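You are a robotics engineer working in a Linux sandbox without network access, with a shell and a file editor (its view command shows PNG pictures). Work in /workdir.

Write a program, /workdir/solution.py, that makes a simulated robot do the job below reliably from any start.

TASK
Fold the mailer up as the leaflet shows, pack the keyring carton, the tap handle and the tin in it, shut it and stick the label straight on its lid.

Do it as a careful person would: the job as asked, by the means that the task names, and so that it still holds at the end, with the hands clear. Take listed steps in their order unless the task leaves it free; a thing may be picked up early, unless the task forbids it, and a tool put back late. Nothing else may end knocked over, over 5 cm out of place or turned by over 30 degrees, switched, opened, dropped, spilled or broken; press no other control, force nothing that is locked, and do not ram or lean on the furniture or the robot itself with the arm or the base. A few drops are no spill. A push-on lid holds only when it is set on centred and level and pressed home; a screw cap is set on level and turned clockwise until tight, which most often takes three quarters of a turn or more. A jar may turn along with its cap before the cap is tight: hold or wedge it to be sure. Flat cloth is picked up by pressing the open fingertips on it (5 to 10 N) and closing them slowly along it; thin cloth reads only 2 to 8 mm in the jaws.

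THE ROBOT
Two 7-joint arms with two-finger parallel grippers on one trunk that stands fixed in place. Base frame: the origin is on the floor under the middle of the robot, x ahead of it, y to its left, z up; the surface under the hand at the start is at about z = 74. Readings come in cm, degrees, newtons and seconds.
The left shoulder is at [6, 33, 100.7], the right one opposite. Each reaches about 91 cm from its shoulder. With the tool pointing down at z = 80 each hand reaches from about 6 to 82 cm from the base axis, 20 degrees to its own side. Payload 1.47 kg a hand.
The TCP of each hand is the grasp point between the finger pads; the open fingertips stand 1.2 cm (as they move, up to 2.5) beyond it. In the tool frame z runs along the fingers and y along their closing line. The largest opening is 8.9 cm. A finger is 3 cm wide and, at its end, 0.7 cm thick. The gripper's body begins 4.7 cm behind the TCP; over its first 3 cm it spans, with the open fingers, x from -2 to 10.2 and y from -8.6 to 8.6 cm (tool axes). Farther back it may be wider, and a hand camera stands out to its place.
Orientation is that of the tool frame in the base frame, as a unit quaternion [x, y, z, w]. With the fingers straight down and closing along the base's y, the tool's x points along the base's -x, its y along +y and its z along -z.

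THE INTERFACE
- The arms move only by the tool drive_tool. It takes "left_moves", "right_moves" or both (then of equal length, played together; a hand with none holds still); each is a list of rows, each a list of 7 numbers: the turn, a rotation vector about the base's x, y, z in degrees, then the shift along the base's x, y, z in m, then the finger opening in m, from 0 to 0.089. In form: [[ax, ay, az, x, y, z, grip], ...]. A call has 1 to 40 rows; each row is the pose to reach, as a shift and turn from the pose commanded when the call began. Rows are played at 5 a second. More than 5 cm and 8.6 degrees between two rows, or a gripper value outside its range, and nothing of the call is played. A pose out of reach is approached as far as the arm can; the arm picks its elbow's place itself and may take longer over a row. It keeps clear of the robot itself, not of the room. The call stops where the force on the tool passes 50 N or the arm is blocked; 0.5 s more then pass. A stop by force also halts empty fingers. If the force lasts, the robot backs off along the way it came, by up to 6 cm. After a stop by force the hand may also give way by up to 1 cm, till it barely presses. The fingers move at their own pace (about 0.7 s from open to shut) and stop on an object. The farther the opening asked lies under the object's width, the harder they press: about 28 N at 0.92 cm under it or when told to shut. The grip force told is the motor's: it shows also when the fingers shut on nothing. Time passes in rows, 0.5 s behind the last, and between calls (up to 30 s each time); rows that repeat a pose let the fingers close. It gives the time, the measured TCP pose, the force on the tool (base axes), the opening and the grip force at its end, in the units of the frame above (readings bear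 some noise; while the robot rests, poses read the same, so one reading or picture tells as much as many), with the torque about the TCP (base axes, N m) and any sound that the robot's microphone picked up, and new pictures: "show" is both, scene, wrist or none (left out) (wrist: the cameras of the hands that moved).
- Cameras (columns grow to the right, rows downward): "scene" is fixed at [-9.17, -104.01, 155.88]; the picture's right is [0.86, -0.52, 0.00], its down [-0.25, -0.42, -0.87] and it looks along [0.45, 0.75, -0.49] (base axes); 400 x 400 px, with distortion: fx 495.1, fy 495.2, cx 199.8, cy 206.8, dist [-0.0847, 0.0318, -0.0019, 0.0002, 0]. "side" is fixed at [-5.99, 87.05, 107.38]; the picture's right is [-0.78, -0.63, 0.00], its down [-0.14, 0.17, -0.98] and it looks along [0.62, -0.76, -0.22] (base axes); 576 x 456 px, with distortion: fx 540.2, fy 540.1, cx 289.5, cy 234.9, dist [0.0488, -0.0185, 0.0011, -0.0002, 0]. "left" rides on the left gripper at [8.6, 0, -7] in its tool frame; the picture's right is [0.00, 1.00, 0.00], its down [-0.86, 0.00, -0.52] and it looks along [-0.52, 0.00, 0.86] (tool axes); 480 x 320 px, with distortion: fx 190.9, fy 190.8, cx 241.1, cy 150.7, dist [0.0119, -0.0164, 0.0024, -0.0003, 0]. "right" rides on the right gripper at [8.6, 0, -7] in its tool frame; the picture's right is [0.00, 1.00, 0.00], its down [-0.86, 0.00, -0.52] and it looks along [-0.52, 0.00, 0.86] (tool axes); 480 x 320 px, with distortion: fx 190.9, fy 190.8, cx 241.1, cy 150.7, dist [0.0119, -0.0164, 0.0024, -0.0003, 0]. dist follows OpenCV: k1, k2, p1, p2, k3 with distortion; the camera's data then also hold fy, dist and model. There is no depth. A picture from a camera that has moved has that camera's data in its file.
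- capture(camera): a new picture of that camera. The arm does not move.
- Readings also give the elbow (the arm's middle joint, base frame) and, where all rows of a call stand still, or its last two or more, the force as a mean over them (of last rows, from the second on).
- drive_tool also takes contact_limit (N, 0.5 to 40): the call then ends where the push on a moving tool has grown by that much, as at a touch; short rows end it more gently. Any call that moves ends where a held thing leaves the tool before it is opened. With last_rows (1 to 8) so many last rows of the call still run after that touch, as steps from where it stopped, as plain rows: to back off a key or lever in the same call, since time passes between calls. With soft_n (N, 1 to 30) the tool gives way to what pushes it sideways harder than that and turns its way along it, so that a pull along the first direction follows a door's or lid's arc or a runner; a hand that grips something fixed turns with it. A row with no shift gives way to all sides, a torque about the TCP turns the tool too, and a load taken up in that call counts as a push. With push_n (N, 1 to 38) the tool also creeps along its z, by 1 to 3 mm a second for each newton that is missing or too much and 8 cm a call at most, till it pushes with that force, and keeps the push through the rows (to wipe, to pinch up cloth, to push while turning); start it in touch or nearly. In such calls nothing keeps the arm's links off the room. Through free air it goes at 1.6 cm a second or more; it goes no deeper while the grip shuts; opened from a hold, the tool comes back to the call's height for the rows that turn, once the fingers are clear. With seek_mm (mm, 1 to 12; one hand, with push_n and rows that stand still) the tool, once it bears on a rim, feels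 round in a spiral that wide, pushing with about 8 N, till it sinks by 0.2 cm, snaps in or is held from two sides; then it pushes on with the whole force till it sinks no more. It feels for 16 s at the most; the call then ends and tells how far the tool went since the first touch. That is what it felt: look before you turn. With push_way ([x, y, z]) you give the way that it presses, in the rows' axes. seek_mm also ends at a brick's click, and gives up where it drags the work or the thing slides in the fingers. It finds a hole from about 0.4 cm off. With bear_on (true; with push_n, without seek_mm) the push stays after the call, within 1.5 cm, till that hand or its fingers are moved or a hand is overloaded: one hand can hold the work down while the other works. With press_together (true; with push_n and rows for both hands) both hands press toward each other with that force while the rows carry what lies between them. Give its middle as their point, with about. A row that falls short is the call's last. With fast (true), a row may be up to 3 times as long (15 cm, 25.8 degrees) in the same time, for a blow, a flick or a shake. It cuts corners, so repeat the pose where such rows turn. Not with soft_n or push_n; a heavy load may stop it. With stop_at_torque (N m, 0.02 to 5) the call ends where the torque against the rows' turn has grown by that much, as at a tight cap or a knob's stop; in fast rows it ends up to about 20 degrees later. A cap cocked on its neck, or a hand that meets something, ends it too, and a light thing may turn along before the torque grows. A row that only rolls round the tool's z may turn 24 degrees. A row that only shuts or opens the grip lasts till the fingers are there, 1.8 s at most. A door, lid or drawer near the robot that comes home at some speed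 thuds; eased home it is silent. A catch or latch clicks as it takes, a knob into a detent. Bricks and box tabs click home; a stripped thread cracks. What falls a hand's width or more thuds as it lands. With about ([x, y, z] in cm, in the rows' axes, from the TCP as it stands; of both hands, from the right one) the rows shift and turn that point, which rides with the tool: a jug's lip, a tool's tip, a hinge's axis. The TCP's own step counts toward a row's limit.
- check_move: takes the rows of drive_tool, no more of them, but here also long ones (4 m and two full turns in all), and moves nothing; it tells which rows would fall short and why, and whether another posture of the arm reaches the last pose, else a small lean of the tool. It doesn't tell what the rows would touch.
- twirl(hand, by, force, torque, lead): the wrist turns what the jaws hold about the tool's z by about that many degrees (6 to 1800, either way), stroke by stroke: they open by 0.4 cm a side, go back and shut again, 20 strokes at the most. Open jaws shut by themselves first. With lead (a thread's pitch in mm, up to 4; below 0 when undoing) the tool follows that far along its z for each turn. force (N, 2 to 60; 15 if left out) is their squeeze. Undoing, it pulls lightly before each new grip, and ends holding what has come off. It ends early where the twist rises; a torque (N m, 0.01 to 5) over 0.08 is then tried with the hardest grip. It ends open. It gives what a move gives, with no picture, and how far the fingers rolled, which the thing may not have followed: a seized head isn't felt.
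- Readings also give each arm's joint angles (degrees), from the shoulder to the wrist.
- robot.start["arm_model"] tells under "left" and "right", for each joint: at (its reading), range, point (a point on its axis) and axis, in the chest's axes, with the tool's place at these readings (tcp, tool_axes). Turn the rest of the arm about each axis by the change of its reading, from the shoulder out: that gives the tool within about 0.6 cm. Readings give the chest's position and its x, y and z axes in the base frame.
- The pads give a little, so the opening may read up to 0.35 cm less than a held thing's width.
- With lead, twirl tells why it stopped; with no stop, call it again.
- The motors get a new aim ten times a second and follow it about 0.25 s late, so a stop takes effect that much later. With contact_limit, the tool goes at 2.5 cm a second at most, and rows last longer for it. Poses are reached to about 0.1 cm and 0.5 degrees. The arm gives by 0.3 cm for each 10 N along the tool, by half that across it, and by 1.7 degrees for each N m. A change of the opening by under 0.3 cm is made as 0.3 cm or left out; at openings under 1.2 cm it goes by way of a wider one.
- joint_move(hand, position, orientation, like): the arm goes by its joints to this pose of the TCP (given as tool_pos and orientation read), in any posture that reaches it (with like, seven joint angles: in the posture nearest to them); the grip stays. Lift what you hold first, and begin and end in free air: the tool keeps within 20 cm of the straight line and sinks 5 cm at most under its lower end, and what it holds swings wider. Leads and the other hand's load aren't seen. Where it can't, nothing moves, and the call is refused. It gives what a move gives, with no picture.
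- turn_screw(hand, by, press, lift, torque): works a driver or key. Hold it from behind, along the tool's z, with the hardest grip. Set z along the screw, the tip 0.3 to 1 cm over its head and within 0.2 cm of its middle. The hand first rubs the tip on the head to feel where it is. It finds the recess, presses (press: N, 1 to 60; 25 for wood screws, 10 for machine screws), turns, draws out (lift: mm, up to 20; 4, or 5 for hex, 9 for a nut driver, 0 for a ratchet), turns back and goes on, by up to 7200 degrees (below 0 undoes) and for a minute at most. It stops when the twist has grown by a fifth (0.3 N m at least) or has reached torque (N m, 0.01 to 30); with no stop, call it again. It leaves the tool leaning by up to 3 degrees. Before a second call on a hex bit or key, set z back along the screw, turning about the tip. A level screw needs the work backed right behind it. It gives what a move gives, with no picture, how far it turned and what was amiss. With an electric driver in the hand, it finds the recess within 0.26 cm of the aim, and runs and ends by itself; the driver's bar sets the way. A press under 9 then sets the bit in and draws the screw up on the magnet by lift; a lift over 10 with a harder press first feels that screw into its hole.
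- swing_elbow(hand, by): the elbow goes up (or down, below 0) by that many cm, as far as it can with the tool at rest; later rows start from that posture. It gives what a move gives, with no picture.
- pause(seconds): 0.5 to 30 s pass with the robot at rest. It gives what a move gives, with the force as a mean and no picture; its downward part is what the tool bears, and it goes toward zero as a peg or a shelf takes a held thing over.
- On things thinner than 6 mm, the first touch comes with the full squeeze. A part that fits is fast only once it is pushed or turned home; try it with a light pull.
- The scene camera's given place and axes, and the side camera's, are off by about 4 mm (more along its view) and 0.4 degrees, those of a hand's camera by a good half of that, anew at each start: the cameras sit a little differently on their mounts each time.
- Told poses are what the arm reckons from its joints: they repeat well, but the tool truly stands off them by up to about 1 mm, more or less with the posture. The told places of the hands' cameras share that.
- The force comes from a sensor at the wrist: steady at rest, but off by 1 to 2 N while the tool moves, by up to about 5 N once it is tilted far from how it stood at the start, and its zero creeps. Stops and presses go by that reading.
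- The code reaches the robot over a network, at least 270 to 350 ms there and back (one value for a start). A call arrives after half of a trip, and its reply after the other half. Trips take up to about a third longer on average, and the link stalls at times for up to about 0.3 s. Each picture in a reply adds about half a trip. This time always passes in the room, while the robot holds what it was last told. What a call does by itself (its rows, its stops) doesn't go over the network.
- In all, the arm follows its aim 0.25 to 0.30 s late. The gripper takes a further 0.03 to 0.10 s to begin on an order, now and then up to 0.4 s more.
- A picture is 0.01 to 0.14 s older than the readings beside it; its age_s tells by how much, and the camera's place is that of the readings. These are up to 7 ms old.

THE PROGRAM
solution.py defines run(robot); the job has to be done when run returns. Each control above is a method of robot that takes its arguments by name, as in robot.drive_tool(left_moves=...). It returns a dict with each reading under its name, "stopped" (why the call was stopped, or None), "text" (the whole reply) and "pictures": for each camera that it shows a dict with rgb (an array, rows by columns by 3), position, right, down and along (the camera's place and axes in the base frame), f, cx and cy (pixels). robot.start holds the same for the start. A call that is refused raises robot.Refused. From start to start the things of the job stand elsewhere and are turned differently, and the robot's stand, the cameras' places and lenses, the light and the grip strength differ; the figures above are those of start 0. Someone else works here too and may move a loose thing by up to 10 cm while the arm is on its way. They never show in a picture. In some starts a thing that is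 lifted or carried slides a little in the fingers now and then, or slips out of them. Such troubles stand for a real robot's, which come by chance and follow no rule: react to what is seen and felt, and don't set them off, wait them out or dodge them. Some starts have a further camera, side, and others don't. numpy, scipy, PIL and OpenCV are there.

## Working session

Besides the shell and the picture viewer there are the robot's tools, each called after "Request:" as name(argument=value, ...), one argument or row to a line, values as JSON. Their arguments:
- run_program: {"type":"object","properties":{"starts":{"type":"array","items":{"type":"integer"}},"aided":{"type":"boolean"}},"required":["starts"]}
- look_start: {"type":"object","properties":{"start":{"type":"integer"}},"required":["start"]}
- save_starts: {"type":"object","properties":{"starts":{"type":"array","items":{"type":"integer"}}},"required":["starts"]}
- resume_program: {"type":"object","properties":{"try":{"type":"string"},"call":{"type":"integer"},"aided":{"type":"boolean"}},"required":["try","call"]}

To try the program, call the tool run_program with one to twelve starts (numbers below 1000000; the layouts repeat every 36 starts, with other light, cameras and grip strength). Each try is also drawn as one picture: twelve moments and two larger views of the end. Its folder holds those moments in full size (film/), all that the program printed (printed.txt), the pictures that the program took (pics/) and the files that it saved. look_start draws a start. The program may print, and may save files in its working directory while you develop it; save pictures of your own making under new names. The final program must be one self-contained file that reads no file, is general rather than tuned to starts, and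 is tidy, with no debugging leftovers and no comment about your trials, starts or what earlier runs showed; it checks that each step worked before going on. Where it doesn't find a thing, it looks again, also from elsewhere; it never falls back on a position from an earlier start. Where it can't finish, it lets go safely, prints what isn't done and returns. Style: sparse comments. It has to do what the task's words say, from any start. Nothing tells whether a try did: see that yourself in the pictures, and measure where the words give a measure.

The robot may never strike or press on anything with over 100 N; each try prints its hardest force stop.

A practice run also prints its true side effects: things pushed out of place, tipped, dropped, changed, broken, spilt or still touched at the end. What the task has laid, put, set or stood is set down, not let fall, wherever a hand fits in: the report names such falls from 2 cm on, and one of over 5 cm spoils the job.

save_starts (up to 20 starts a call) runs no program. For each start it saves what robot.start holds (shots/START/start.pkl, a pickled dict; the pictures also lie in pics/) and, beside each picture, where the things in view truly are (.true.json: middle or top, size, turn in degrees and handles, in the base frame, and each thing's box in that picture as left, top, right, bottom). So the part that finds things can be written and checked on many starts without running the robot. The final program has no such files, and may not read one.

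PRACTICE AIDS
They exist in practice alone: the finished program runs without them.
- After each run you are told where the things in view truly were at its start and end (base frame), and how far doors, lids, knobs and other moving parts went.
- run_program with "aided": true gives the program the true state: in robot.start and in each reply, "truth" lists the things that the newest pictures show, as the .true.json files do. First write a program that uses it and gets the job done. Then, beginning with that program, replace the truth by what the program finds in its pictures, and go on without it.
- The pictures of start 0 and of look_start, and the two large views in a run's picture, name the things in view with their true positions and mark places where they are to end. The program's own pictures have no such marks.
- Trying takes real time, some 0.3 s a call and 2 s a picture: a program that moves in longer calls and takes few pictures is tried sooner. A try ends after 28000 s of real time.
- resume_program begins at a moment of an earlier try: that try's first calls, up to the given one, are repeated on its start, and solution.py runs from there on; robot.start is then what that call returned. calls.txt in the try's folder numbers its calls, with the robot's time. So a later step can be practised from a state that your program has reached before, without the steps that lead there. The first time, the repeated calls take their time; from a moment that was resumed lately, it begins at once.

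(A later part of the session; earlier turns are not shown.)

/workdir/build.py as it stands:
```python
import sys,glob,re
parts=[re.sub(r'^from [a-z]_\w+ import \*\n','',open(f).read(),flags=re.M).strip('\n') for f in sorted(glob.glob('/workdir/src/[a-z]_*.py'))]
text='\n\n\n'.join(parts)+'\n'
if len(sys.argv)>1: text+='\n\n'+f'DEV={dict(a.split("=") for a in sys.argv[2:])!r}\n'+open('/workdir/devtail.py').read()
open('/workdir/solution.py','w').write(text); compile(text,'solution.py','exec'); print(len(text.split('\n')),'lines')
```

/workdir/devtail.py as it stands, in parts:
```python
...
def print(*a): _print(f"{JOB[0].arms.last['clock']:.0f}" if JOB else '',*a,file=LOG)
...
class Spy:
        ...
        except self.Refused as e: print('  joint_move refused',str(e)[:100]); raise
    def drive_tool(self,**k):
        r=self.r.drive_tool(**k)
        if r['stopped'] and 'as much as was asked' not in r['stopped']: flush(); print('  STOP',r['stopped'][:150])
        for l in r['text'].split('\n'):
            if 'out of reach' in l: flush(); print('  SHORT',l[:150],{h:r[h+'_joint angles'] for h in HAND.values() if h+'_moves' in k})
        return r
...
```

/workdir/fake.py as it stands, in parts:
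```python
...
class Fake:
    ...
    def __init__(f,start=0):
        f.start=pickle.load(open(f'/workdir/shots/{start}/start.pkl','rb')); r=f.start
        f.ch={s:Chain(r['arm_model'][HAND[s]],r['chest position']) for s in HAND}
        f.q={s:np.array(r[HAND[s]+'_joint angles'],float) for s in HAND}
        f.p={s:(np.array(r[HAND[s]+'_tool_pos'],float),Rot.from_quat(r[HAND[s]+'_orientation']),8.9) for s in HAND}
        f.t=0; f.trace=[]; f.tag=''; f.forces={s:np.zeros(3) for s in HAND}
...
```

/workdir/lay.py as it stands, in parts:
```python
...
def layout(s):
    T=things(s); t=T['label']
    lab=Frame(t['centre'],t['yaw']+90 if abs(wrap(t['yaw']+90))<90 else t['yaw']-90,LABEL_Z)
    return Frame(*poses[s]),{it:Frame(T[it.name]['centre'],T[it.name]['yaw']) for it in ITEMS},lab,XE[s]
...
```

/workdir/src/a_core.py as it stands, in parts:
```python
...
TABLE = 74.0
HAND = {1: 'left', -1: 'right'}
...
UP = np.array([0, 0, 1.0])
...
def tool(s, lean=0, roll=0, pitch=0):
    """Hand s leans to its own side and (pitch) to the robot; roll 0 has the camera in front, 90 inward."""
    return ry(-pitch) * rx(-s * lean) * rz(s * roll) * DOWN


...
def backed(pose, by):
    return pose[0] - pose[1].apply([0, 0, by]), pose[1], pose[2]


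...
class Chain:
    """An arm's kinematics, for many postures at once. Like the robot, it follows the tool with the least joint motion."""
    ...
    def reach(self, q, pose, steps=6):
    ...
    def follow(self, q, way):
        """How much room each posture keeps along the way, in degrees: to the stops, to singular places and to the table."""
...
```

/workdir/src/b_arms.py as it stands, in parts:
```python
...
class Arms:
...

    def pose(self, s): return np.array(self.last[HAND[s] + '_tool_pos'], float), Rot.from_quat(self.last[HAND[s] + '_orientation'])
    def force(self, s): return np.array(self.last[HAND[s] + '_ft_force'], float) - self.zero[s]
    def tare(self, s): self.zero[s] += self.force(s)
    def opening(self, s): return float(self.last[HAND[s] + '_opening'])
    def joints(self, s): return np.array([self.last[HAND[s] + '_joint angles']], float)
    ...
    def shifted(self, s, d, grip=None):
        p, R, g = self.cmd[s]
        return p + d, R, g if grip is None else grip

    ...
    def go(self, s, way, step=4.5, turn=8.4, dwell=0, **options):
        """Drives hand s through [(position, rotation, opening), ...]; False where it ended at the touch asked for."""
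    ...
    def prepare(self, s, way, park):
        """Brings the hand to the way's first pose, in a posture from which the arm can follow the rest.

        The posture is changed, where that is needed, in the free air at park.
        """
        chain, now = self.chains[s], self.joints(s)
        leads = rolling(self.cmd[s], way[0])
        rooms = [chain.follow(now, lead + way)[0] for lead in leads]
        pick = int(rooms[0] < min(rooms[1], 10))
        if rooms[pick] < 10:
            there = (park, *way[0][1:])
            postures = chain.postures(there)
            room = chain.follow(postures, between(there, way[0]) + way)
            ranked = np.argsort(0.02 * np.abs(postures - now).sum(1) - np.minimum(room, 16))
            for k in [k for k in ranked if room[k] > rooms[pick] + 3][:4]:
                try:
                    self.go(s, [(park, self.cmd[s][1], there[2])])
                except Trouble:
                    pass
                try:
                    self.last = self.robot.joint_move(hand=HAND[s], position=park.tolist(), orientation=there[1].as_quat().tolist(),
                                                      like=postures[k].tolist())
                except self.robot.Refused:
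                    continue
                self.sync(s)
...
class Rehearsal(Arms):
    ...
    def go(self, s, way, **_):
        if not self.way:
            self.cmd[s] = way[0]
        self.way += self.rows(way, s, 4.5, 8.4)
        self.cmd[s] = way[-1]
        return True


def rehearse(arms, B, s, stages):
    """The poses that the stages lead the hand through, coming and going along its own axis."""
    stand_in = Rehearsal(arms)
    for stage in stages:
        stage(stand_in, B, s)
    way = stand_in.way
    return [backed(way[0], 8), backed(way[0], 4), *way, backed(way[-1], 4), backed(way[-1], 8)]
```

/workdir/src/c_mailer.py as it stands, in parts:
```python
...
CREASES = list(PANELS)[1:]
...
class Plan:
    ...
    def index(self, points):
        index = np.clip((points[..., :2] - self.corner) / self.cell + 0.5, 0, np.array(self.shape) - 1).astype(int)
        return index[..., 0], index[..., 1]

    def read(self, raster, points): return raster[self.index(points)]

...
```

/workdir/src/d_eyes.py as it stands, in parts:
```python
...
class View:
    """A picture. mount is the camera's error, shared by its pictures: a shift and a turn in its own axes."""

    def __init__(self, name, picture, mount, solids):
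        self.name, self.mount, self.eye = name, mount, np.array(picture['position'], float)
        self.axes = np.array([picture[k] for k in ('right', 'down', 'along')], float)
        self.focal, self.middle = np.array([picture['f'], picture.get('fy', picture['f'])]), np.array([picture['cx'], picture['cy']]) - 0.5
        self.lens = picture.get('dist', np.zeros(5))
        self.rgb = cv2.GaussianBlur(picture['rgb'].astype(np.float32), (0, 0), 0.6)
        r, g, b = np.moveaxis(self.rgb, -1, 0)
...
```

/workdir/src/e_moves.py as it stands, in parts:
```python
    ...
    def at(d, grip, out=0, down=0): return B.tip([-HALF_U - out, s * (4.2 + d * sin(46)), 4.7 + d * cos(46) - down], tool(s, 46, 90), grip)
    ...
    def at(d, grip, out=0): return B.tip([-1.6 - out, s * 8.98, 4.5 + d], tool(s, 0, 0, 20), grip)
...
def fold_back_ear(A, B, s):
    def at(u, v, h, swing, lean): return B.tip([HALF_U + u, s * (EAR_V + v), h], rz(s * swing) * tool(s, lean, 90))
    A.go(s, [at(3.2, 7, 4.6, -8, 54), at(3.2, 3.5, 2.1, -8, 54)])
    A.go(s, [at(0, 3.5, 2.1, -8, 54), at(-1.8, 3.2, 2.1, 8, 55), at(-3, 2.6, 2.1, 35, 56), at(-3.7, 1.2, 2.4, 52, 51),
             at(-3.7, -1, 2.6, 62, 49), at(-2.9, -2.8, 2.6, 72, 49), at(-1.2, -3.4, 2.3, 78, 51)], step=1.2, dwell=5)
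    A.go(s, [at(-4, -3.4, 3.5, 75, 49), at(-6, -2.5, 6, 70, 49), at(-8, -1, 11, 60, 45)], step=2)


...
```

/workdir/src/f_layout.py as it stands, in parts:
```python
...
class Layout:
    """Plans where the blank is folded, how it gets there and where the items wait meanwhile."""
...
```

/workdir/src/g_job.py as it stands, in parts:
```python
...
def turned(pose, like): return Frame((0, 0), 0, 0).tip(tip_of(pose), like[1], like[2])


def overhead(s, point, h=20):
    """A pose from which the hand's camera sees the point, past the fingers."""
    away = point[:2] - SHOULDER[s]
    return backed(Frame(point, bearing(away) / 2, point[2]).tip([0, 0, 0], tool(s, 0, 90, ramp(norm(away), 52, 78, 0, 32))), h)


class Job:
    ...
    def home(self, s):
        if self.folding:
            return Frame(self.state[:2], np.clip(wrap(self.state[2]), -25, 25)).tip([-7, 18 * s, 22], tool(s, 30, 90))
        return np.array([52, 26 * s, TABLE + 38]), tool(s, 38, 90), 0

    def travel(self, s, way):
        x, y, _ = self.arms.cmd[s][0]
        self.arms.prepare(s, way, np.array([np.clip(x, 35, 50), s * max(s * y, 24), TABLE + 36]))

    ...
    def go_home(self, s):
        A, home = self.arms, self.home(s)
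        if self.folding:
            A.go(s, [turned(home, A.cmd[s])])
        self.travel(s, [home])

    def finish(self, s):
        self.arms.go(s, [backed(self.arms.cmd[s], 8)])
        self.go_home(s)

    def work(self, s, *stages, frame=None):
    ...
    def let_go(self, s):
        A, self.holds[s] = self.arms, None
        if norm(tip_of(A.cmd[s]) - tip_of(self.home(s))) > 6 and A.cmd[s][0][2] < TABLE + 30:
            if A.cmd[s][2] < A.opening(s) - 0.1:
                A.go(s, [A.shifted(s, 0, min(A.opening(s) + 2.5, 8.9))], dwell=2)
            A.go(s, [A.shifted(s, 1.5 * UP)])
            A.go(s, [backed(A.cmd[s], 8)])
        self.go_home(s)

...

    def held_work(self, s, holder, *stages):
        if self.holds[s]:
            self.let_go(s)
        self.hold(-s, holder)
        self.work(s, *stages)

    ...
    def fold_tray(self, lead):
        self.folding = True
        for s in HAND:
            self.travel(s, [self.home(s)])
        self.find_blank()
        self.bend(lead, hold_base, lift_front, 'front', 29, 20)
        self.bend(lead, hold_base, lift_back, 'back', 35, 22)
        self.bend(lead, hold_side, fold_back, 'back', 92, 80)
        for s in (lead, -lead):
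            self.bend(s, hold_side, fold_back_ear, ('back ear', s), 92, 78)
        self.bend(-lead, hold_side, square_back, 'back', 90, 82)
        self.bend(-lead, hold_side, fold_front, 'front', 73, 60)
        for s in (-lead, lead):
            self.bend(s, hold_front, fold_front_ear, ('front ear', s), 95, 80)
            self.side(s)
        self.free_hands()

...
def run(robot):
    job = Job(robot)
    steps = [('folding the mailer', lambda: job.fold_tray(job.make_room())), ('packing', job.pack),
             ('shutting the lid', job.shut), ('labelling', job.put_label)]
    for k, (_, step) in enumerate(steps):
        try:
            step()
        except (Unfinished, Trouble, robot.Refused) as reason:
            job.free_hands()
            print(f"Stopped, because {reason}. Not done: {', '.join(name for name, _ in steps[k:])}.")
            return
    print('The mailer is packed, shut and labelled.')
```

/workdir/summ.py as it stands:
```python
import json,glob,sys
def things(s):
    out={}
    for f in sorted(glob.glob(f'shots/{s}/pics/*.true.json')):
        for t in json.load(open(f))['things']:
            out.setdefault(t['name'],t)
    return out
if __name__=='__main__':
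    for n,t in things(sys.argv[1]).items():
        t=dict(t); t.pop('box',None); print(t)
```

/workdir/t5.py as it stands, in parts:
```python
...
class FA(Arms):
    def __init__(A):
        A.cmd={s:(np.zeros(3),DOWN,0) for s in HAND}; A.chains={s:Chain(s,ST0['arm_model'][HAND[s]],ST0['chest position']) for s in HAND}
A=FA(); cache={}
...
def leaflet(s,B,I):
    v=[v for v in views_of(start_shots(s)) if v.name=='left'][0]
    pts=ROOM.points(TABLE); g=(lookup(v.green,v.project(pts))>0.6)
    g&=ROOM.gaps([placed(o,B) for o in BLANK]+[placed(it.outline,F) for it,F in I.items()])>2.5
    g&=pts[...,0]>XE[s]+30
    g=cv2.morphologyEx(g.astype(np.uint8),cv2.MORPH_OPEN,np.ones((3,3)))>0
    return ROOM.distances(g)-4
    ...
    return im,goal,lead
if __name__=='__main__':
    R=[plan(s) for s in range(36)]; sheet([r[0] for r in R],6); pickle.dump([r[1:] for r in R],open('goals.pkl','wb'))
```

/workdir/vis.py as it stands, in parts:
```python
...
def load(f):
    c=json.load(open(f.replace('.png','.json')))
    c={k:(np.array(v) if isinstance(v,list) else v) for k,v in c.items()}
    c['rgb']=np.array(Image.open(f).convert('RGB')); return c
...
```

```bash
cd /workdir && cat > fake2.py <<'E'
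import g0
from lay import *
import g_job
from g_job import *
import t5
class Fake:
    class Refused(Exception): pass
    def __init__(f,start):
        f.start=pickle.load(open(f'/workdir/shots/{start}/start.pkl','rb')); r=f.start
        f.ch={s:Chain(s,r['arm_model'][HAND[s]],r['chest position']) for s in HAND}
        f.q={s:np.array([r[HAND[s]+'_joint angles']],float) for s in HAND}
        f.p={s:(np.array(r[HAND[s]+'_tool_pos'],float),Rot.from_quat(r[HAND[s]+'_orientation']),8.9) for s in HAND}
        f.t=0; f.bad={}; f.jm=0; f.near={}
    def reply(f):
        r={'stopped':None,'text':'heard: click','clock':f.t,'pictures':{}}
        for s,h in HAND.items():
            r.update({h+'_tool_pos':f.p[s][0],h+'_orientation':f.p[s][1].as_quat(),h+'_opening':np.nan,h+'_ft_force':[np.nan]*3,h+'_joint angles':f.q[s][0]})
        return r
    def who(f):
        fr=sys._getframe(3); names=[]
        while fr: names.append(fr.f_code.co_name); fr=fr.f_back
        names=[n for n in names if n not in('go','prepare','attempt','held_work','pry','press','<lambda>','drive_tool')]
        return '<'.join(names[:3] if names[0] in('travel',) else names[:1])
    def put(f,s,pose):
        c=f.ch[s]; room=c.follow(f.q[s],[pose])[0]; f.q[s],_,P=c.reach(f.q[s],pose); f.p[s]=pose
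        if room<3: k=f.who()+'LR'[s<0]; f.bad[k]=min(f.bad.get(k,99),round(room))
    def drive_tool(f,left_moves=None,right_moves=None,push_n=None,push_way=None,**kw):
        s,w=(1,left_moves) if left_moves else (-1,right_moves); P=f.p[s]
        for r in w:
            extra=np.array(push_way)*0.8 if push_n else 0
            f.put(s,(P[0]+np.array(r[3:6])*100+extra,Rot.from_rotvec(np.radians(r[:3]))*P[1],r[6]*100)); f.t+=0.2
        f.t+=0.9
        return f.reply()
    def joint_move(f,hand,position,orientation,like):
        s=1 if hand=='left' else -1; pose=(np.array(position),Rot.from_quat(orientation),f.p[s][2])
        f.q[s]=f.ch[s].reach(np.array([like],float),pose,60)[0]; f.p[s]=pose; f.t+=3; f.jm+=1
        return f.reply()
def sim(st):
    B,I,L,xe=layout(st); R=Fake(st); t0=time.time()
    class J(Job):
        def survey(j):
            for s in HAND: j.travel(s,[(np.array([52,24*s,TABLE+38]),tool(s,0,90),0)]); j.go_home(s)
            j.state=np.r_[B.o[:2],B.yaw,np.zeros(16)]; j.items=dict(I); j.label=L; j.edge=xe
            return Layout(j.arms,xe,L,t5.leaflet(st,B,I))
        def seek(j,item): j.travel(1,[overhead(1,j.items[item].o)])
        def seek_label(j): j.travel(-1,[overhead(-1,j.label.o)])
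        def find_blank(j): pass
        def slid(j,item): return 0,0
        def label_on_lid(j): return True
        def label_grasp(j): r=Job.label_grasp(j); out.append(r); return r
        def look(j,e=None):
            for c,a in (e or {}).items(): j.state[3+CREASES.index(c)]=a
    out=[]; g_job.Job=J; g_job.print=lambda *a: None if a[0].startswith('The mailer is') else out.append(a); run(R); g_job.Job=Job
    print(st,f'T{R.t:.0f} jm{R.jm} cpu{time.time()-t0:.0f}',*out,R.bad,flush=True)
if __name__=='__main__':
    for st in map(int,sys.argv[1:]): sim(st)
E
echo "import os; os.environ['OMP_NUM_THREADS']=os.environ['OPENBLAS_NUM_THREADS']='1'" > g0.py
(python3 fake2.py 0 3 9 & python3 fake2.py 1 17 35; wait) 2>&1 | tail -30
```

```text
1 T802 jm17 cpu12 (30, 0) {'fold_back_earL': -10, 'finishL': -10, 'go_homeL': -13, 'travel<go_home<finishL': -24}
0 T865 jm17 cpu14 (30, 20) (30, 0) {'fold_back_earR': -1}
3 T825 jm15 cpu12 (30, 0) {'dragL': -1}
17 T913 jm20 cpu15 (30, 0) {'travel<go_home<finishR': 3}
35 T869 jm18 cpu13 (88, 40) (88, 0) {'go_homeR': -9, 'travel<go_home<finishR': -9, 'travel<ready<beginR': 2}
9 T934 jm17 cpu16 (30, 0) {}
```

```bash
cd /workdir && python3 - <<'E'
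t=open('fake2.py').read()
t=t.replace("room=c.follow(f.q[s],[pose])[0]; f.q[s],_,P=c.reach(f.q[s],pose); f.p[s]=pose","room=c.follow(f.q[s],[pose])[0]; q0=f.q[s][0]; f.q[s],ok,P=c.reach(f.q[s],pose); f.p[s]=pose; q=f.q[s][0]; P=P[0]")
t=t.replace("""k=f.who()+'LR'[s<0]; f.bad[k]=min(f.bad.get(k,99),round(room))""","""
            m={**{f'j{i+1}':min(q[i]-c.limits[i,0],c.limits[i,1]-q[i]) for i in range(7)},'reach':90 if ok[0] else -90,'str':q[3]-30,'fast':35-np.abs(q-q0).max(),'ez':2*(P[3,2]-92),'ey':2*(s*P[3,1]-12),'wz':4*(P[5,2]-84.5)}
            k=f.who()+'LR'[s<0]; f.bad[k]=min(f.bad.get(k,(99,)),(round(room),min(m,key=m.get)))""")
open('fake2.py','w').write(t)
E
(python3 fake2.py $(seq 0 2 35) > /tmp/a.txt & python3 fake2.py $(seq 1 2 35) > /tmp/b.txt; wait) 2>&1 | tail; cat /tmp/a.txt /tmp/b.txt | sort -n | tr -d "'" | cut -c1-260
```

```text
0 T865 jm17 cpu14 (30, 20) (30, 0) {fold_back_earR: (-1, ey)}
1 T802 jm17 cpu11 (30, 0) {fold_back_earL: (-10, j1), finishL: (-10, j6), go_homeL: (-13, j6), travel<go_home<finishL: (-24, j6)}
2 T846 jm21 cpu12 (30, 0) {travel<go_home<finishR: (-15, j6), go_homeR: (-1, fast), travel<ready<beginL: (0, fast), go_homeL: (2, j5), travel<go_home<finishL: (0, j5)}
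3 T825 jm15 cpu12 (30, 0) {dragL: (-1, fast)}
4 T817 jm19 cpu13 (30, 20) (30, 0) {fold_back_earR: (2, wz), go_homeR: (-4, j4), travel<go_home<finishR: (1, j4), travel<ready<beginR: (1, j4)}
5 T824 jm17 cpu11 (15, 0) {fold_back_earL: (-5, j6), finishL: (1, j6), go_homeL: (-4, j6), travel<go_home<finishL: (-12, j6), fold_back_earR: (-2, j6), finishR: (3, j6), go_homeR: (-2, j6), travel<go_home<finishR: (-12, j6)}
6 T832 jm18 cpu11 (30, 0) {go_homeL: (-7, j7), travel<go_home<finishL: (-9, j7), lift_backL: (0, j7)}
7 T856 jm20 cpu14 (45, 20) (45, 0) {go_homeL: (-8, j7), travel<go_home<finishL: (-8, j7)}
8 T811 jm19 cpu13 (30, 0) {fold_back_earL: (0, j6), go_homeL: (2, j6), travel<go_home<finishL: (-9, j6)}
9 T934 jm17 cpu17 (30, 0) {}
10 T860 jm21 cpu13 (30, 20) (30, 0) {travel<go_home<finishR: (-15, j6)}
11 T847 jm24 cpu13 (0, 0) {go_homeR: (-2, j4), travel<go_home<finishR: (-18, j6)}
12 T807 jm19 cpu14 (15, 0) {fold_back_earR: (-1, ey)}
13 T868 jm20 cpu13 (30, 0) {go_homeR: (-9, j7), travel<go_home<finishR: (-8, j7), travel<go_home<finishL: (-2, j5)}
14 T878 jm19 cpu15 (15, 0) {travel<go_home<finishL: (-5, j6)}
15 T854 jm21 cpu13 (15, 0) {travel<ready<beginR: (-4, ey), beginR: (-6, ey), fold_back_earR: (-15, ey), travel<ready<beginL: (0, fast)}
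16 T864 jm20 cpu15 (15, 0) {fold_back_earL: (-2, j4), finishL: (-2, j4), fold_back_earR: (2, j6), finishR: (1, j6), go_homeR: (-1, j6), travel<go_home<finishR: (-15, j6)}
17 T913 jm20 cpu16 (30, 0) {travel<go_home<finishR: (3, ez)}
18 T843 jm22 cpu13 (15, 0) {fold_back_earR: (-8, ey), travel<ready<beginR: (-11, j6)}
19 T848 jm17 cpu14 (45, 20) (45, 0) {go_homeL: (-9, j7), travel<go_home<finishL: (-9, j7)}
20 T818 jm21 cpu13 (30, 0) {fold_back_earR: (0, j1), finishR: (2, j6), go_homeR: (1, j6), travel<go_home<finishR: (-10, j6)}
21 T892 jm21 cpu15 (30, 0) {travel<go_home<finishR: (1, j6), stowL: (0, ey), go_homeR: (-8, fast)}
22 T824 jm22 cpu12 (30, 0) {go_homeL: (-5, j7), travel<go_home<finishL: (-6, j7), travel<go_home<finishR: (-3, j6)}
23 T843 jm20 cpu13 (30, 0) {travel<go_home<finishL: (2, fast), travel<go_home<finishR: (-3, j6)}
24 T814 jm20 cpu12 (30, 0) {go_homeL: (-6, j7), travel<go_home<finishL: (-8, j7)}
25 T852 jm24 cpu13 (30, 0) {go_homeL: (-5, j7), travel<go_home<finishL: (-5, j7), fold_back_earR: (1, j1), travel<go_home<finishR: (-7, j6), stowL: (-2, ey), go_homeR: (3, j4)}
26 T833 jm18 cpu13 (30, 0) {fold_back_earR: (-4, j6), finishR: (-10, j6), go_homeR: (-15, j6), travel<go_home<finishR: (-28, j6), travel<ready<beginR: (-6, j7)}
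27 T820 jm20 cpu13 (15, 0) {fold_back_earR: (2, ey)}
28 T863 jm21 cpu13 (30, 0) {stowL: (-2, ey), travel<go_home<finishL: (-12, j5), travel<ready<beginL: (-2, j6)}
29 T863 jm21 cpu16 (45, 20) (45, 0) {go_homeR: (-16, ey), travel<go_home<finishR: (-17, ey), fold_back_earR: (-3, j1), finishR: (-10, ey), lay_labelR: (-7, ey), leave_labelR: (-9, ey)}
30 T832 jm18 cpu13 (30, 0) {travel<go_home<finishR: (-2, j6)}
31 T831 jm20 cpu16 (30, 0) {go_homeL: (-7, j7), travel<go_home<finishL: (-8, j7)}
32 T781 jm15 cpu12 (30, 0) {fold_back_earR: (1, j6), finishR: (1, j6), go_homeR: (-1, j6), travel<go_home<finishR: (-12, j6), go_homeL: (3, fast)}
33 T841 jm19 cpu13 (30, 0) {fold_back_earR: (-6, j1), finishR: (-5, j6), go_homeR: (-7, j6), travel<go_home<finishR: (-19, j6)}
34 T818 jm19 cpu17 (30, 0) {go_homeL: (-5, j7), travel<go_home<finishL: (-6, j7), fold_back_earR: (3, j1), travel<go_home<finishR: (-3, j6), go_homeR: (2, j4)}
35 T869 jm18 cpu15 (88, 40) (88, 0) {go_homeR: (-9, j7), travel<go_home<finishR: (-9, j7), travel<ready<beginR: (2, j4)}
```

```bash
cd /workdir && python3 - <<'E'
p='/workdir/src/e_moves.py'; t=open(p).read()
t=t.replace("""at(-3.7, 1.2, 2.4, 52, 51),
             at(-3.7, -1, 2.6, 62, 49), at(-2.9, -2.8, 2.6, 72, 49), at(-1.2, -3.4, 2.3, 78, 51)], step=1.2, dwell=5)
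    A.go(s, [at(-4, -3.4, 3.5, 75, 49), at(-6, -2.5, 6, 70, 49), at(-8, -1, 11, 60, 45)], step=2)""","""at(-3.7, 1.2, 2.4, 48, 51),
             at(-3.7, -1, 2.6, 54, 49), at(-2.9, -2.8, 2.6, 59, 49), at(-1.3, -3.4, 2.3, 62, 51)], step=1.2, dwell=5)
    A.go(s, [at(-4, -3.4, 3.5, 58, 49), at(-6, -2.5, 6, 50, 47), at(-8, -1, 11, 30, 42)], step=2)""")
open(p,'w').write(t)
p='/workdir/src/b_arms.py'; t=open(p).read()
t=t.replace("min(rooms[1], 10))\n        if rooms[pick] < 10:","min(rooms[1], 10))\n        if rooms[pick] < 6:")
t=t.replace("self.go(s, [(park, self.cmd[s][1], there[2])])","self.go(s, [self.shifted(s, UP * max(TABLE + 31 - self.cmd[s][0][2], 0), there[2])])")
t=t.replace("""    return [backed(way[0], 8), backed(way[0], 4), *way, backed(way[-1], 4), backed(way[-1], 8)]""","""    return [backed(way[0], 8), backed(way[0], 4), *way, backed(way[-1], 4), *away_from(way[-1])]""")
t=t.replace("""def rehearse(""","""def away_from(pose):
    p, R, grip = backed(pose, 8)
    return [(p, R, grip), (np.r_[p[:2], max(p[2], TABLE + 19)], R, grip)]


def rehearse(""")
open(p,'w').write(t)
p='/workdir/src/g_job.py'; t=open(p).read()
t=t.replace("""        A, home = self.arms, self.home(s)
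        if self.folding:
            A.go(s, [turned(home, A.cmd[s])])
        self.travel(s, [home])
""","""        self.travel(s, [self.home(s)])
""")
t=t.replace("self.arms.go(s, [backed(self.arms.cmd[s], 8)])","self.arms.go(s, away_from(self.arms.cmd[s]))")
t=t.replace("""            A.go(s, [A.shifted(s, 1.5 * UP)])
            A.go(s, [backed(A.cmd[s], 8)])""","""            A.go(s, [A.shifted(s, 1.5 * UP), *away_from(A.shifted(s, 1.5 * UP))])""")
t=t.replace("self.travel(s, [self.home(s)])\n        self.find_blank()","self.go_home(s)\n        self.find_blank()")
open(p,'w').write(t)
E
(python3 fake2.py $(seq 0 2 35) > /tmp/a.txt & python3 fake2.py $(seq 1 2 35) > /tmp/b.txt; wait) 2>&1 | tail; cat /tmp/a.txt /tmp/b.txt | sort -n | tr -d "'" | cut -c1-260
```

```text
0 T813 jm14 cpu17 (30, 20) (30, 0) {}
1 T734 jm15 cpu14 (30, 0) {}
2 T797 jm18 cpu18 (30, 0) {}
3 T763 jm12 cpu12 (30, 0) {dragL: (-1, fast)}
4 T761 jm13 cpu14 (30, 20) (30, 0) {fold_back_earR: (3, j6), travel<ready<beginR: (0, j4)}
5 T750 jm14 cpu13 (15, 0) {}
6 T763 jm12 cpu19 (30, 0) {}
7 T779 jm14 cpu20 (45, 20) (45, 0) {}
8 T756 jm15 cpu18 (30, 0) {}
9 T843 jm8 cpu24 (30, 0) {}
10 T787 jm16 cpu20 (30, 20) (30, 0) {travel<ready<beginR: (3, ez), beginR: (2, ez), hold_sideR: (-4, ez), let_goR: (-3, ez)}
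11 T756 jm11 cpu16 (0, 0) {finishR: (0, fast)}
12 T726 jm10 cpu16 (15, 0) {}
13 T786 jm14 cpu17 (30, 0) {travel<go_home<finishL: (-90, reach), travel<ready<beginL: (-90, reach)}
14 T816 jm15 cpu23 (15, 0) {}
15 T775 jm13 cpu12 (15, 0) {}
16 T807 jm20 cpu21 (15, 0) {travel<go_home<finishL: (2, j3), raise_sideR: (1, j1), close_sideR: (0, j1)}
17 T844 jm18 cpu15 (30, 0) {}
18 T775 jm20 cpu20 (15, 0) {fold_back_earR: (-2, ey), finishR: (-6, fast)}
19 T786 jm14 cpu18 (45, 20) (45, 0) {}
20 T752 jm16 cpu18 (30, 0) {}
21 T818 jm15 cpu23 (30, 0) {stowL: (0, ey), travel<seek<packL: (-2, j6)}
22 T759 jm17 cpu13 (30, 0) {}
23 T757 jm12 cpu20 (30, 0) {}
24 T740 jm14 cpu14 (30, 0) {}
25 T789 jm22 cpu20 (30, 0) {travel<ready<beginL: (-90, reach), finishR: (3, j4)}
26 T783 jm16 cpu12 (30, 0) {}
27 T744 jm13 cpu18 (15, 0) {}
28 T787 jm15 cpu20 (30, 0) {stowL: (-2, ey), travel<ready<beginL: (-8, j6)}
29 T786 jm13 cpu13 (45, 20) (45, 0) {}
30 T754 jm11 cpu20 (30, 0) {}
31 T768 jm16 cpu14 (30, 0) {}
32 T716 jm11 cpu20 (30, 0) {}
33 T762 jm13 cpu13 (15, 0) {}
34 T756 jm17 cpu20 (30, 0) {}
35 T792 jm11 cpu15 (88, 40) (88, 0) {travel<ready<beginR: (3, j4), lay_labelR: (2, j7)}
```

```bash
cd /workdir && python3 build.py dev
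```

```text
1672 lines
```

Request:
run_program(
  starts=[0,1,3,14,24],
  aided=true,
)

```text
start 0: the program ran to its end; ended at 498 s after 238 calls; force stops 3, the hardest at 50 N; side effects: none; picture: runs/048_start0/film.png
truly, at the start (base frame, cm): mailer middle [41.9, -0.4, 74.1], turned -100.0 degrees; keyring carton middle [64.9, 17.5, 74.8], turned 1.0 degrees; mailer inside top [42.3, -0.4, 74.3], turned -100.0 degrees; tap handle middle [52.5, 32.3, 74.9], turned 118.0 degrees; tin middle [35.6, 27.1, 74.9], turned 21.0 degrees; label middle [54.5, -34.6, 81.6], turned -61.0 degrees; mailer right outer wall middle [39.7, -12.9, 74.1], turned to -0.0 degrees (shut 90.0, open 0.0); mailer left inner wall middle [45.3, 19.5, 74.1], turned to -0.0 degrees (shut 90.0, open 0.0); mailer right front ear middle [31.7, -10.0, 74.1], turned to -0.0 degrees (shut 90.0, open 0.0); mailer right wall top middle [39.0, -16.6, 74.1], turned to -0.0 degrees (shut 90.0, open 0.0); mailer right inner wall middle [38.4, -20.2, 74.1], turned to -0.0 degrees (shut 90.0, open 0.0); mailer left wall top middle [44.7, 15.9, 74.1], turned to -0.0 degrees (shut 90.0, open 0.0); mailer right back ear middle [48.2, -12.9, 74.1], turned to 0.0 degrees (shut 90.0, open 0.0); mailer front wall middle [33.5, 1.1, 74.1], turned to 0.0 degrees (shut 90.0, open 0.0); mailer back wall middle [50.3, -1.8, 74.1], turned to -0.0 degrees (shut 90.0, open 0.0); mailer left outer wall middle [44.1, 12.2, 74.1], turned to -0.0 degrees (shut 90.0, open 0.0)
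truly, at the end (base frame, cm): mailer middle [45.4, 8.0, 74.2], turned -102.0 degrees; keyring carton middle [65.6, 34.2, 74.8], turned 1.0 degrees; mailer inside top [45.8, 7.9, 74.3], turned -102.0 degrees; tap handle middle [53.4, 39.0, 74.9], turned 118.0 degrees; tin middle [35.6, 27.1, 74.9], turned 21.0 degrees; label middle [54.5, -34.6, 81.6], turned -61.0 degrees; label feeder middle [59.9, -31.7, 77.7], turned -61.0 degrees; mailer left inner wall middle [49.6, 27.7, 74.2], turned to 0.0 degrees (shut 90.0, open 0.0); mailer left wall top middle [48.9, 24.1, 74.2], turned to -0.0 degrees (shut 90.0, open 0.0); mailer left outer wall middle [48.1, 20.5, 74.2], turned to 0.0 degrees (shut 90.0, open 0.0); mailer left back ear middle [56.0, 17.3, 74.2], turned to 0.4 degrees (shut 90.0, open 0.0); mailer left front ear middle [39.6, 20.8, 74.2], turned to 0.1 degrees (shut 90.0, open 0.0); mailer left lid wing middle [64.2, 14.9, 74.2], turned to 0.0 degrees (shut 90.0, open 0.0); mailer right inner wall middle [41.3, -11.7, 74.2], turned to -0.1 degrees (shut 90.0, open 0.0); mailer back wall middle [53.8, 6.2, 74.2], turned to 0.0 degrees (shut 90.0, open 0.0); mailer right wall top middle [42.0, -8.1, 74.2], turned to -0.1 degrees (shut 90.0, open 0.0)
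truly, parts that move: mailer right outer wall turns from 90 (shut) to 0 (open) degrees: -0 at the start, -0 to 0.4 on the way, 0.1 at the end; mailer left inner wall turns from 90 (shut) to 0 (open) degrees: -0 at the start, -0 to -0 on the way, 0 at the end; mailer right front ear turns from 90 (shut) to 0 (open) degrees: -0 at the start, -0 to -0 on the way, 0 at the end; mailer right wall top turns from 90 (shut) to 0 (open) degrees: -0 at the start, -0.2 to -0 on the way, -0.1 at the end; mailer right inner wall turns from 90 (shut) to 0 (open) degrees: -0 at the start, -0.1 to -0 on the way, -0.1 at the end; mailer left wall top turns from 90 (shut) to 0 (open) degrees: -0 at the start, -0 to -0 on the way, -0 at the end; mailer right back ear turns from 90 (shut) to 0 (open) degrees: 0 at the start, 0 to 0.1 on the way, 0.1 at the end; mailer front wall turns from 90 (shut) to 0 (open) degrees: 0 at the start, 0 to 0.4 on the way, 0.4 at the end
498 Stopped, because the mailer couldn't be brought within reach. Not done: folding the mailer, packing, shutting the lid, labelling.

start 1: the program ran to its end; ended at 545 s after 241 calls; force stops 1, the hardest at 50 N; side effects: none; picture: runs/048_start1/film.png
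truly, at the start (base frame, cm): mailer middle [46.5, -10.5, 74.1], turned -90.0 degrees; keyring carton middle [53.1, 44.8, 74.8], turned -97.0 degrees; mailer inside top [46.9, -10.5, 74.3], turned -90.0 degrees; tap handle middle [60.2, 21.6, 74.9], turned -161.0 degrees; tin middle [42.0, 24.7, 74.9], turned -23.0 degrees; label middle [62.3, -32.5, 81.6], turned -116.0 degrees; mailer front wall middle [38.0, -10.6, 74.1], turned to 0.0 degrees (shut 90.0, open 0.0); mailer right outer wall middle [46.6, -23.2, 74.1], turned to -0.0 degrees (shut 90.0, open 0.0); mailer right front ear middle [38.2, -21.8, 74.1], turned to -0.0 degrees (shut 90.0, open 0.0); mailer back wall middle [55.1, -10.4, 74.1], turned to -0.0 degrees (shut 90.0, open 0.0); mailer right wall top middle [46.7, -27.0, 74.1], turned to -0.0 degrees (shut 90.0, open 0.0); mailer right back ear middle [55.0, -21.7, 74.1], turned to 0.0 degrees (shut 90.0, open 0.0); mailer left front ear middle [38.0, 0.7, 74.1], turned to -0.0 degrees (shut 90.0, open 0.0); mailer left outer wall middle [46.4, 2.3, 74.1], turned to -0.0 degrees (shut 90.0, open 0.0); mailer right inner wall middle [46.7, -30.6, 74.1], turned to -0.0 degrees (shut 90.0, open 0.0); mailer left back ear middle [54.8, 0.9, 74.1], turned to 0.0 degrees (shut 90.0, open 0.0)
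truly, at the end (base frame, cm): mailer middle [41.1, 24.1, 74.2], turned -85.0 degrees; keyring carton middle [58.0, 49.5, 74.8], turned -97.0 degrees; mailer inside top [41.5, 24.1, 74.3], turned -85.0 degrees; tap handle middle [65.5, 42.0, 74.9], turned -161.0 degrees; tin middle [47.6, 54.0, 74.9], turned -23.0 degrees; label middle [62.3, -32.5, 81.6], turned -116.0 degrees; mailer back wall middle [49.6, 24.9, 74.2], turned to 0.0 degrees (shut 90.0, open 0.0); mailer lid middle [58.0, 25.6, 74.2], turned to -0.0 degrees (shut 90.0, open 0.0); label feeder middle [67.8, -35.1, 77.7], turned -116.0 degrees; mailer left back ear middle [48.5, 36.1, 74.2], turned to 0.7 degrees (shut 90.0, open 0.0); mailer left lid wing middle [57.0, 36.3, 74.2], turned to 0.2 degrees (shut 90.0, open 0.0); mailer right back ear middle [50.5, 13.6, 74.2], turned to 0.1 degrees (shut 90.0, open 0.0); mailer right lid wing middle [58.9, 14.9, 74.2], turned to 0.3 degrees (shut 90.0, open 0.0); mailer tuck flap middle [66.0, 26.3, 74.2], turned to 0.0 degrees (shut 90.0, open 0.0); mailer left outer wall middle [40.0, 36.8, 74.2], turned to 0.2 degrees (shut 90.0, open 0.0); mailer right outer wall middle [42.2, 11.4, 74.2], turned to 0.0 degrees (shut 90.0, open 0.0)
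truly, parts that move: mailer front wall turns from 90 (shut) to 0 (open) degrees: 0 at the start, 0 to 0.6 on the way, 0.5 at the end; mailer right outer wall turns from 90 (shut) to 0 (open) degrees: -0 at the start, -0 to 0.3 on the way, 0 at the end; mailer right front ear turns from 90 (shut) to 0 (open) degrees: -0 at the start, -0 to 0.7 on the way, 0.6 at the end; mailer back wall turns from 90 (shut) to 0 (open) degrees: -0 at the start, -0 to 0.1 on the way, 0 at the end; mailer right wall top turns from 90 (shut) to 0 (open) degrees: -0 at the start, -0.1 to -0 on the way, -0 at the end; mailer right back ear turns from 90 (shut) to 0 (open) degrees: 0 at the start, 0 to 0.1 on the way, 0.1 at the end; mailer left front ear turns from 90 (shut) to 0 (open) degrees: -0 at the start, -0 to 0.3 on the way, 0.2 at the end; mailer left outer wall turns from 90 (shut) to 0 (open) degrees: -0 at the start, -0 to 0.3 on the way, 0.2 at the end
545 Stopped, because the mailer couldn't be brought within reach. Not done: folding the mailer, packing, shutting the lid, labelling.

start 3: the program ran to its end; ended at 554 s after 252 calls; force stops 0; side effects: none; picture: runs/048_start3/film.png
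truly, at the start (base frame, cm): mailer middle [57.7, 13.0, 74.1], turned -64.0 degrees; keyring carton middle [60.6, 46.0, 74.8], turned 128.0 degrees; mailer inside top [58.0, 13.2, 74.3], turned -64.0 degrees; tap handle middle [77.8, 49.0, 74.9], turned -71.0 degrees; tin middle [83.6, 36.9, 74.9], turned -82.0 degrees; label middle [74.5, -15.8, 81.6], turned -63.0 degrees; mailer right front ear middle [55.1, -0.8, 74.1], turned to -0.0 degrees (shut 90.0, open 0.0); mailer front wall middle [50.0, 9.3, 74.1], turned to 0.0 degrees (shut 90.0, open 0.0); mailer right outer wall middle [63.3, 1.6, 74.1], turned to -0.0 degrees (shut 90.0, open 0.0); mailer right wall top middle [65.0, -1.8, 74.1], turned to -0.0 degrees (shut 90.0, open 0.0); mailer left inner wall middle [48.7, 31.1, 74.1], turned to -0.0 degrees (shut 90.0, open 0.0); mailer right inner wall middle [66.6, -5.0, 74.1], turned to -0.0 degrees (shut 90.0, open 0.0); mailer left wall top middle [50.4, 27.8, 74.1], turned to -0.0 degrees (shut 90.0, open 0.0); mailer left outer wall middle [52.0, 24.5, 74.1], turned to -0.0 degrees (shut 90.0, open 0.0); mailer left front ear middle [45.1, 19.4, 74.1], turned to -0.0 degrees (shut 90.0, open 0.0); mailer left back ear middle [60.2, 26.9, 74.1], turned to 0.0 degrees (shut 90.0, open 0.0)
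truly, at the end (base frame, cm): mailer middle [48.4, 2.3, 74.2], turned -79.0 degrees; keyring carton middle [60.6, 46.0, 74.8], turned 128.0 degrees; mailer inside top [48.8, 2.4, 74.3], turned -79.0 degrees; tap handle middle [64.0, 55.6, 74.9], turned -71.0 degrees; tin middle [66.9, 38.9, 74.9], turned -82.0 degrees; label middle [74.5, -15.8, 81.6], turned -63.0 degrees; mailer left inner wall middle [44.7, 22.1, 74.2], turned to -0.1 degrees (shut 90.0, open 0.0); mailer right inner wall middle [52.1, -17.5, 74.2], turned to -0.0 degrees (shut 90.0, open 0.0); mailer left wall top middle [45.3, 18.5, 74.2], turned to -0.1 degrees (shut 90.0, open 0.0); mailer left back ear middle [54.6, 15.0, 74.2], turned to 0.1 degrees (shut 90.0, open 0.0); mailer right wall top middle [51.5, -13.9, 74.2], turned to -0.0 degrees (shut 90.0, open 0.0); mailer left outer wall middle [46.0, 14.9, 74.2], turned to 0.1 degrees (shut 90.0, open 0.0); mailer left lid wing middle [63.0, 16.0, 74.2], turned to 0.0 degrees (shut 90.0, open 0.0); mailer right outer wall middle [50.8, -10.2, 74.2], turned to 0.0 degrees (shut 90.0, open 0.0); mailer right front ear middle [42.2, -10.3, 74.2], turned to 0.0 degrees (shut 90.0, open 0.0); mailer left front ear middle [38.0, 11.8, 74.2], turned to 0.0 degrees (shut 90.0, open 0.0)
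truly, parts that move: mailer right front ear turns from 90 (shut) to 0 (open) degrees: -0 at the start, -0 to 0.1 on the way, 0 at the end; mailer front wall turns from 90 (shut) to 0 (open) degrees: 0 at the start, 0 to 0.2 on the way, 0.2 at the end; mailer right outer wall turns from 90 (shut) to 0 (open) degrees: -0 at the start, -0 to 0.2 on the way, 0 at the end; mailer right wall top turns from 90 (shut) to 0 (open) degrees: -0 at the start, -0 to -0 on the way, -0 at the end; mailer left inner wall turns from 90 (shut) to 0 (open) degrees: -0 at the start, -0.1 to -0 on the way, -0.1 at the end; mailer right inner wall turns from 90 (shut) to 0 (open) degrees: -0 at the start, -0 to -0 on the way, -0 at the end; mailer left wall top turns from 90 (shut) to 0 (open) degrees: -0 at the start, -0.2 to -0 on the way, -0.1 at the end; mailer left outer wall turns from 90 (shut) to 0 (open) degrees: -0 at the start, -0 to 0.4 on the way, 0.1 at the end
554 Stopped, because the mailer couldn't be brought within reach. Not done: folding the mailer, packing, shutting the lid, labelling.

start 14: the program ran to its end; ended at 512 s after 241 calls; force stops 0; side effects: none; picture: runs/048_start14/film.png
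truly, at the start (base frame, cm): mailer middle [60.3, -15.7, 74.1], turned 41.0 degrees; keyring carton middle [77.4, 22.9, 74.8], turned 8.0 degrees; mailer inside top [60.0, -15.4, 74.3], turned 41.0 degrees; tap handle middle [72.6, 10.0, 74.9], turned -169.0 degrees; tin middle [57.0, 21.7, 74.9], turned -34.0 degrees; label middle [56.0, -44.5, 81.6], turned -90.0 degrees; mailer tuck flap middle [44.1, 3.3, 74.1], turned to -0.0 degrees (shut 90.0, open 0.0); mailer right lid wing middle [57.4, 4.1, 74.1], turned to 0.0 degrees (shut 90.0, open 0.0); mailer lid middle [49.3, -2.8, 74.1], turned to -0.0 degrees (shut 90.0, open 0.0); mailer left back ear middle [46.3, -16.6, 74.1], turned to 0.0 degrees (shut 90.0, open 0.0); mailer left wall top middle [47.8, -26.4, 74.1], turned to -0.0 degrees (shut 90.0, open 0.0); mailer left inner wall middle [45.0, -28.8, 74.1], turned to -0.0 degrees (shut 90.0, open 0.0); mailer left outer wall middle [50.6, -24.0, 74.1], turned to -0.0 degrees (shut 90.0, open 0.0); mailer left lid wing middle [41.2, -9.8, 74.1], turned to 0.0 degrees (shut 90.0, open 0.0); mailer right back ear middle [63.4, -2.0, 74.1], turned to 0.0 degrees (shut 90.0, open 0.0); mailer back wall middle [54.7, -9.2, 74.1], turned to -0.0 degrees (shut 90.0, open 0.0)
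truly, at the end (base frame, cm): mailer middle [47.1, -10.7, 74.2], turned 7.0 degrees; keyring carton middle [67.0, 28.5, 74.8], turned 8.0 degrees; mailer inside top [47.1, -10.3, 74.3], turned 7.0 degrees; tap handle middle [66.8, 19.5, 74.9], turned -163.0 degrees; tin middle [56.4, 25.5, 74.9], turned -34.0 degrees; label middle [56.0, -44.5, 81.6], turned -90.0 degrees; mailer front wall middle [48.2, -19.2, 74.2], turned to 0.2 degrees (shut 90.0, open 0.0); mailer right front ear middle [59.3, -17.7, 74.2], turned to 0.2 degrees (shut 90.0, open 0.0); label feeder middle [62.1, -44.5, 77.7], turned -90.0 degrees; mailer tuck flap middle [44.1, 14.1, 74.2], turned to 0.0 degrees (shut 90.0, open 0.0); mailer left front ear middle [37.0, -20.4, 74.2], turned to 0.0 degrees (shut 90.0, open 0.0); mailer right outer wall middle [59.8, -9.2, 74.2], turned to 0.1 degrees (shut 90.0, open 0.0); mailer right lid wing middle [55.7, 7.3, 74.2], turned to 0.3 degrees (shut 90.0, open 0.0); mailer right wall top middle [63.5, -8.7, 74.2], turned to -0.1 degrees (shut 90.0, open 0.0); mailer lid middle [45.1, 6.1, 74.2], turned to 0.0 degrees (shut 90.0, open 0.0); mailer left outer wall middle [34.5, -12.3, 74.1], turned to -0.0 degrees (shut 90.0, open 0.0)
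truly, parts that move: mailer tuck flap turns from 90 (shut) to 0 (open) degrees: -0 at the start, -0 to -0 on the way, 0 at the end; mailer right lid wing turns from 90 (shut) to 0 (open) degrees: 0 at the start, 0 to 0.3 on the way, 0.3 at the end; mailer lid turns from 90 (shut) to 0 (open) degrees: -0 at the start, -0 to 0.1 on the way, 0 at the end; mailer left back ear turns from 90 (shut) to 0 (open) degrees: 0 at the start, 0 to 0.9 on the way, 0.9 at the end; mailer left wall top turns from 90 (shut) to 0 (open) degrees: -0 at the start, -0.1 to -0 on the way, -0.1 at the end; mailer left inner wall turns from 90 (shut) to 0 (open) degrees: -0 at the start, -0 to -0 on the way, -0 at the end; mailer left outer wall turns from 90 (shut) to 0 (open) degrees: -0 at the start, -0 to 0.3 on the way, -0 at the end; mailer left lid wing turns from 90 (shut) to 0 (open) degrees: 0 at the start, 0 to 0.4 on the way, 0.3 at the end
512 Stopped, because the mailer couldn't be brought within reach. Not done: folding the mailer, packing, shutting the lid, labelling.

start 24: the program ran to its end; ended at 621 s after 323 calls; force stops 0; side effects: none; picture: runs/048_start24/film.png
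truly, at the start (base frame, cm): mailer middle [46.1, 0.5, 74.1], turned -88.0 degrees; keyring carton middle [74.3, 19.4, 74.8], turned -31.0 degrees; mailer inside top [46.5, 0.5, 74.3], turned -88.0 degrees; tap handle middle [49.0, 35.2, 74.9], turned 17.0 degrees; tin middle [56.3, 21.4, 74.9], turned 36.0 degrees; label middle [60.1, -34.8, 81.6], turned -126.0 degrees; mailer right wall top middle [46.7, -16.0, 74.1], turned to -0.0 degrees (shut 90.0, open 0.0); mailer right inner wall middle [46.9, -19.6, 74.1], turned to -0.0 degrees (shut 90.0, open 0.0); mailer right outer wall middle [46.6, -12.2, 74.1], turned to -0.0 degrees (shut 90.0, open 0.0); mailer right front ear middle [38.1, -11.1, 74.1], turned to -0.0 degrees (shut 90.0, open 0.0); mailer right back ear middle [54.9, -10.4, 74.1], turned to 0.0 degrees (shut 90.0, open 0.0); mailer left inner wall middle [45.3, 20.6, 74.1], turned to -0.0 degrees (shut 90.0, open 0.0); mailer left wall top middle [45.4, 17.0, 74.1], turned to -0.0 degrees (shut 90.0, open 0.0); mailer left outer wall middle [45.6, 13.2, 74.1], turned to -0.0 degrees (shut 90.0, open 0.0); mailer left front ear middle [37.2, 11.4, 74.1], turned to -0.0 degrees (shut 90.0, open 0.0); mailer front wall middle [37.6, 0.2, 74.1], turned to -0.0 degrees (shut 90.0, open 0.0)
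truly, at the end (base frame, cm): mailer middle [47.0, 0.6, 74.3], turned -85.0 degrees; keyring carton middle [67.4, 25.2, 74.8], turned -31.0 degrees; mailer inside top [47.4, 0.6, 74.4], turned -85.0 degrees; tap handle middle [49.0, 35.2, 74.9], turned 17.0 degrees; tin middle [56.5, 28.6, 74.9], turned 36.0 degrees; label middle [60.1, -34.8, 81.6], turned -126.0 degrees; mailer left inner wall middle [45.9, 15.4, 80.9], turned to 55.8 degrees (shut 90.0, open 0.0); mailer right wall top middle [47.8, -8.3, 81.1], turned to 94.3 degrees (shut 90.0, open 0.0); mailer left lid wing middle [55.0, 12.1, 85.3], turned to 0.9 degrees (shut 90.0, open 0.0); mailer right lid wing middle [56.7, -9.2, 85.5], turned to 0.7 degrees (shut 90.0, open 0.0); mailer left front ear middle [43.5, 9.4, 77.4], turned to 90.6 degrees (shut 90.0, open 0.0); mailer right outer wall middle [47.8, -8.7, 77.8], turned to 89.6 degrees (shut 90.0, open 0.0); mailer right inner wall middle [47.7, -8.0, 77.8], turned to 85.0 degrees (shut 90.0, open 0.0); mailer left outer wall middle [46.1, 13.0, 75.7], turned to 27.2 degrees (shut 90.0, open 0.0); mailer left back ear middle [50.3, 10.1, 78.0], turned to 86.6 degrees (shut 90.0, open 0.0); mailer right back ear middle [55.2, -9.7, 77.1], turned to -31.0 degrees (shut 90.0, open 0.0)
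truly, parts that move: mailer right wall top turns from 90 (shut) to 0 (open) degrees: -0 at the start, -1 to 94.9 on the way, 94.3 at the end; mailer right inner wall turns from 90 (shut) to 0 (open) degrees: -0 at the start, -0 to 110.4 on the way, 85 at the end; mailer right outer wall turns from 90 (shut) to 0 (open) degrees: -0 at the start, -0.6 to 90.5 on the way, 89.6 at the end; mailer right front ear turns from 90 (shut) to 0 (open) degrees: -0 at the start, -0 to 169.9 on the way, 89.5 at the end; mailer right back ear turns from 90 (shut) to 0 (open) degrees: 0 at the start, -55.9 to 0 on the way, -31 at the end; mailer left inner wall turns from 90 (shut) to 0 (open) degrees: -0 at the start, -0 to 121 on the way, 55.8 at the end; mailer left wall top turns from 90 (shut) to 0 (open) degrees: -0 at the start, -1 to 60.4 on the way, 25.8 at the end; mailer left outer wall turns from 90 (shut) to 0 (open) degrees: -0 at the start, -0 to 90.4 on the way, 27.2 at the end
621 Stopped, because the left side wall doesn't lock. Not done: folding the mailer, packing, shutting the lid, labelling.
```

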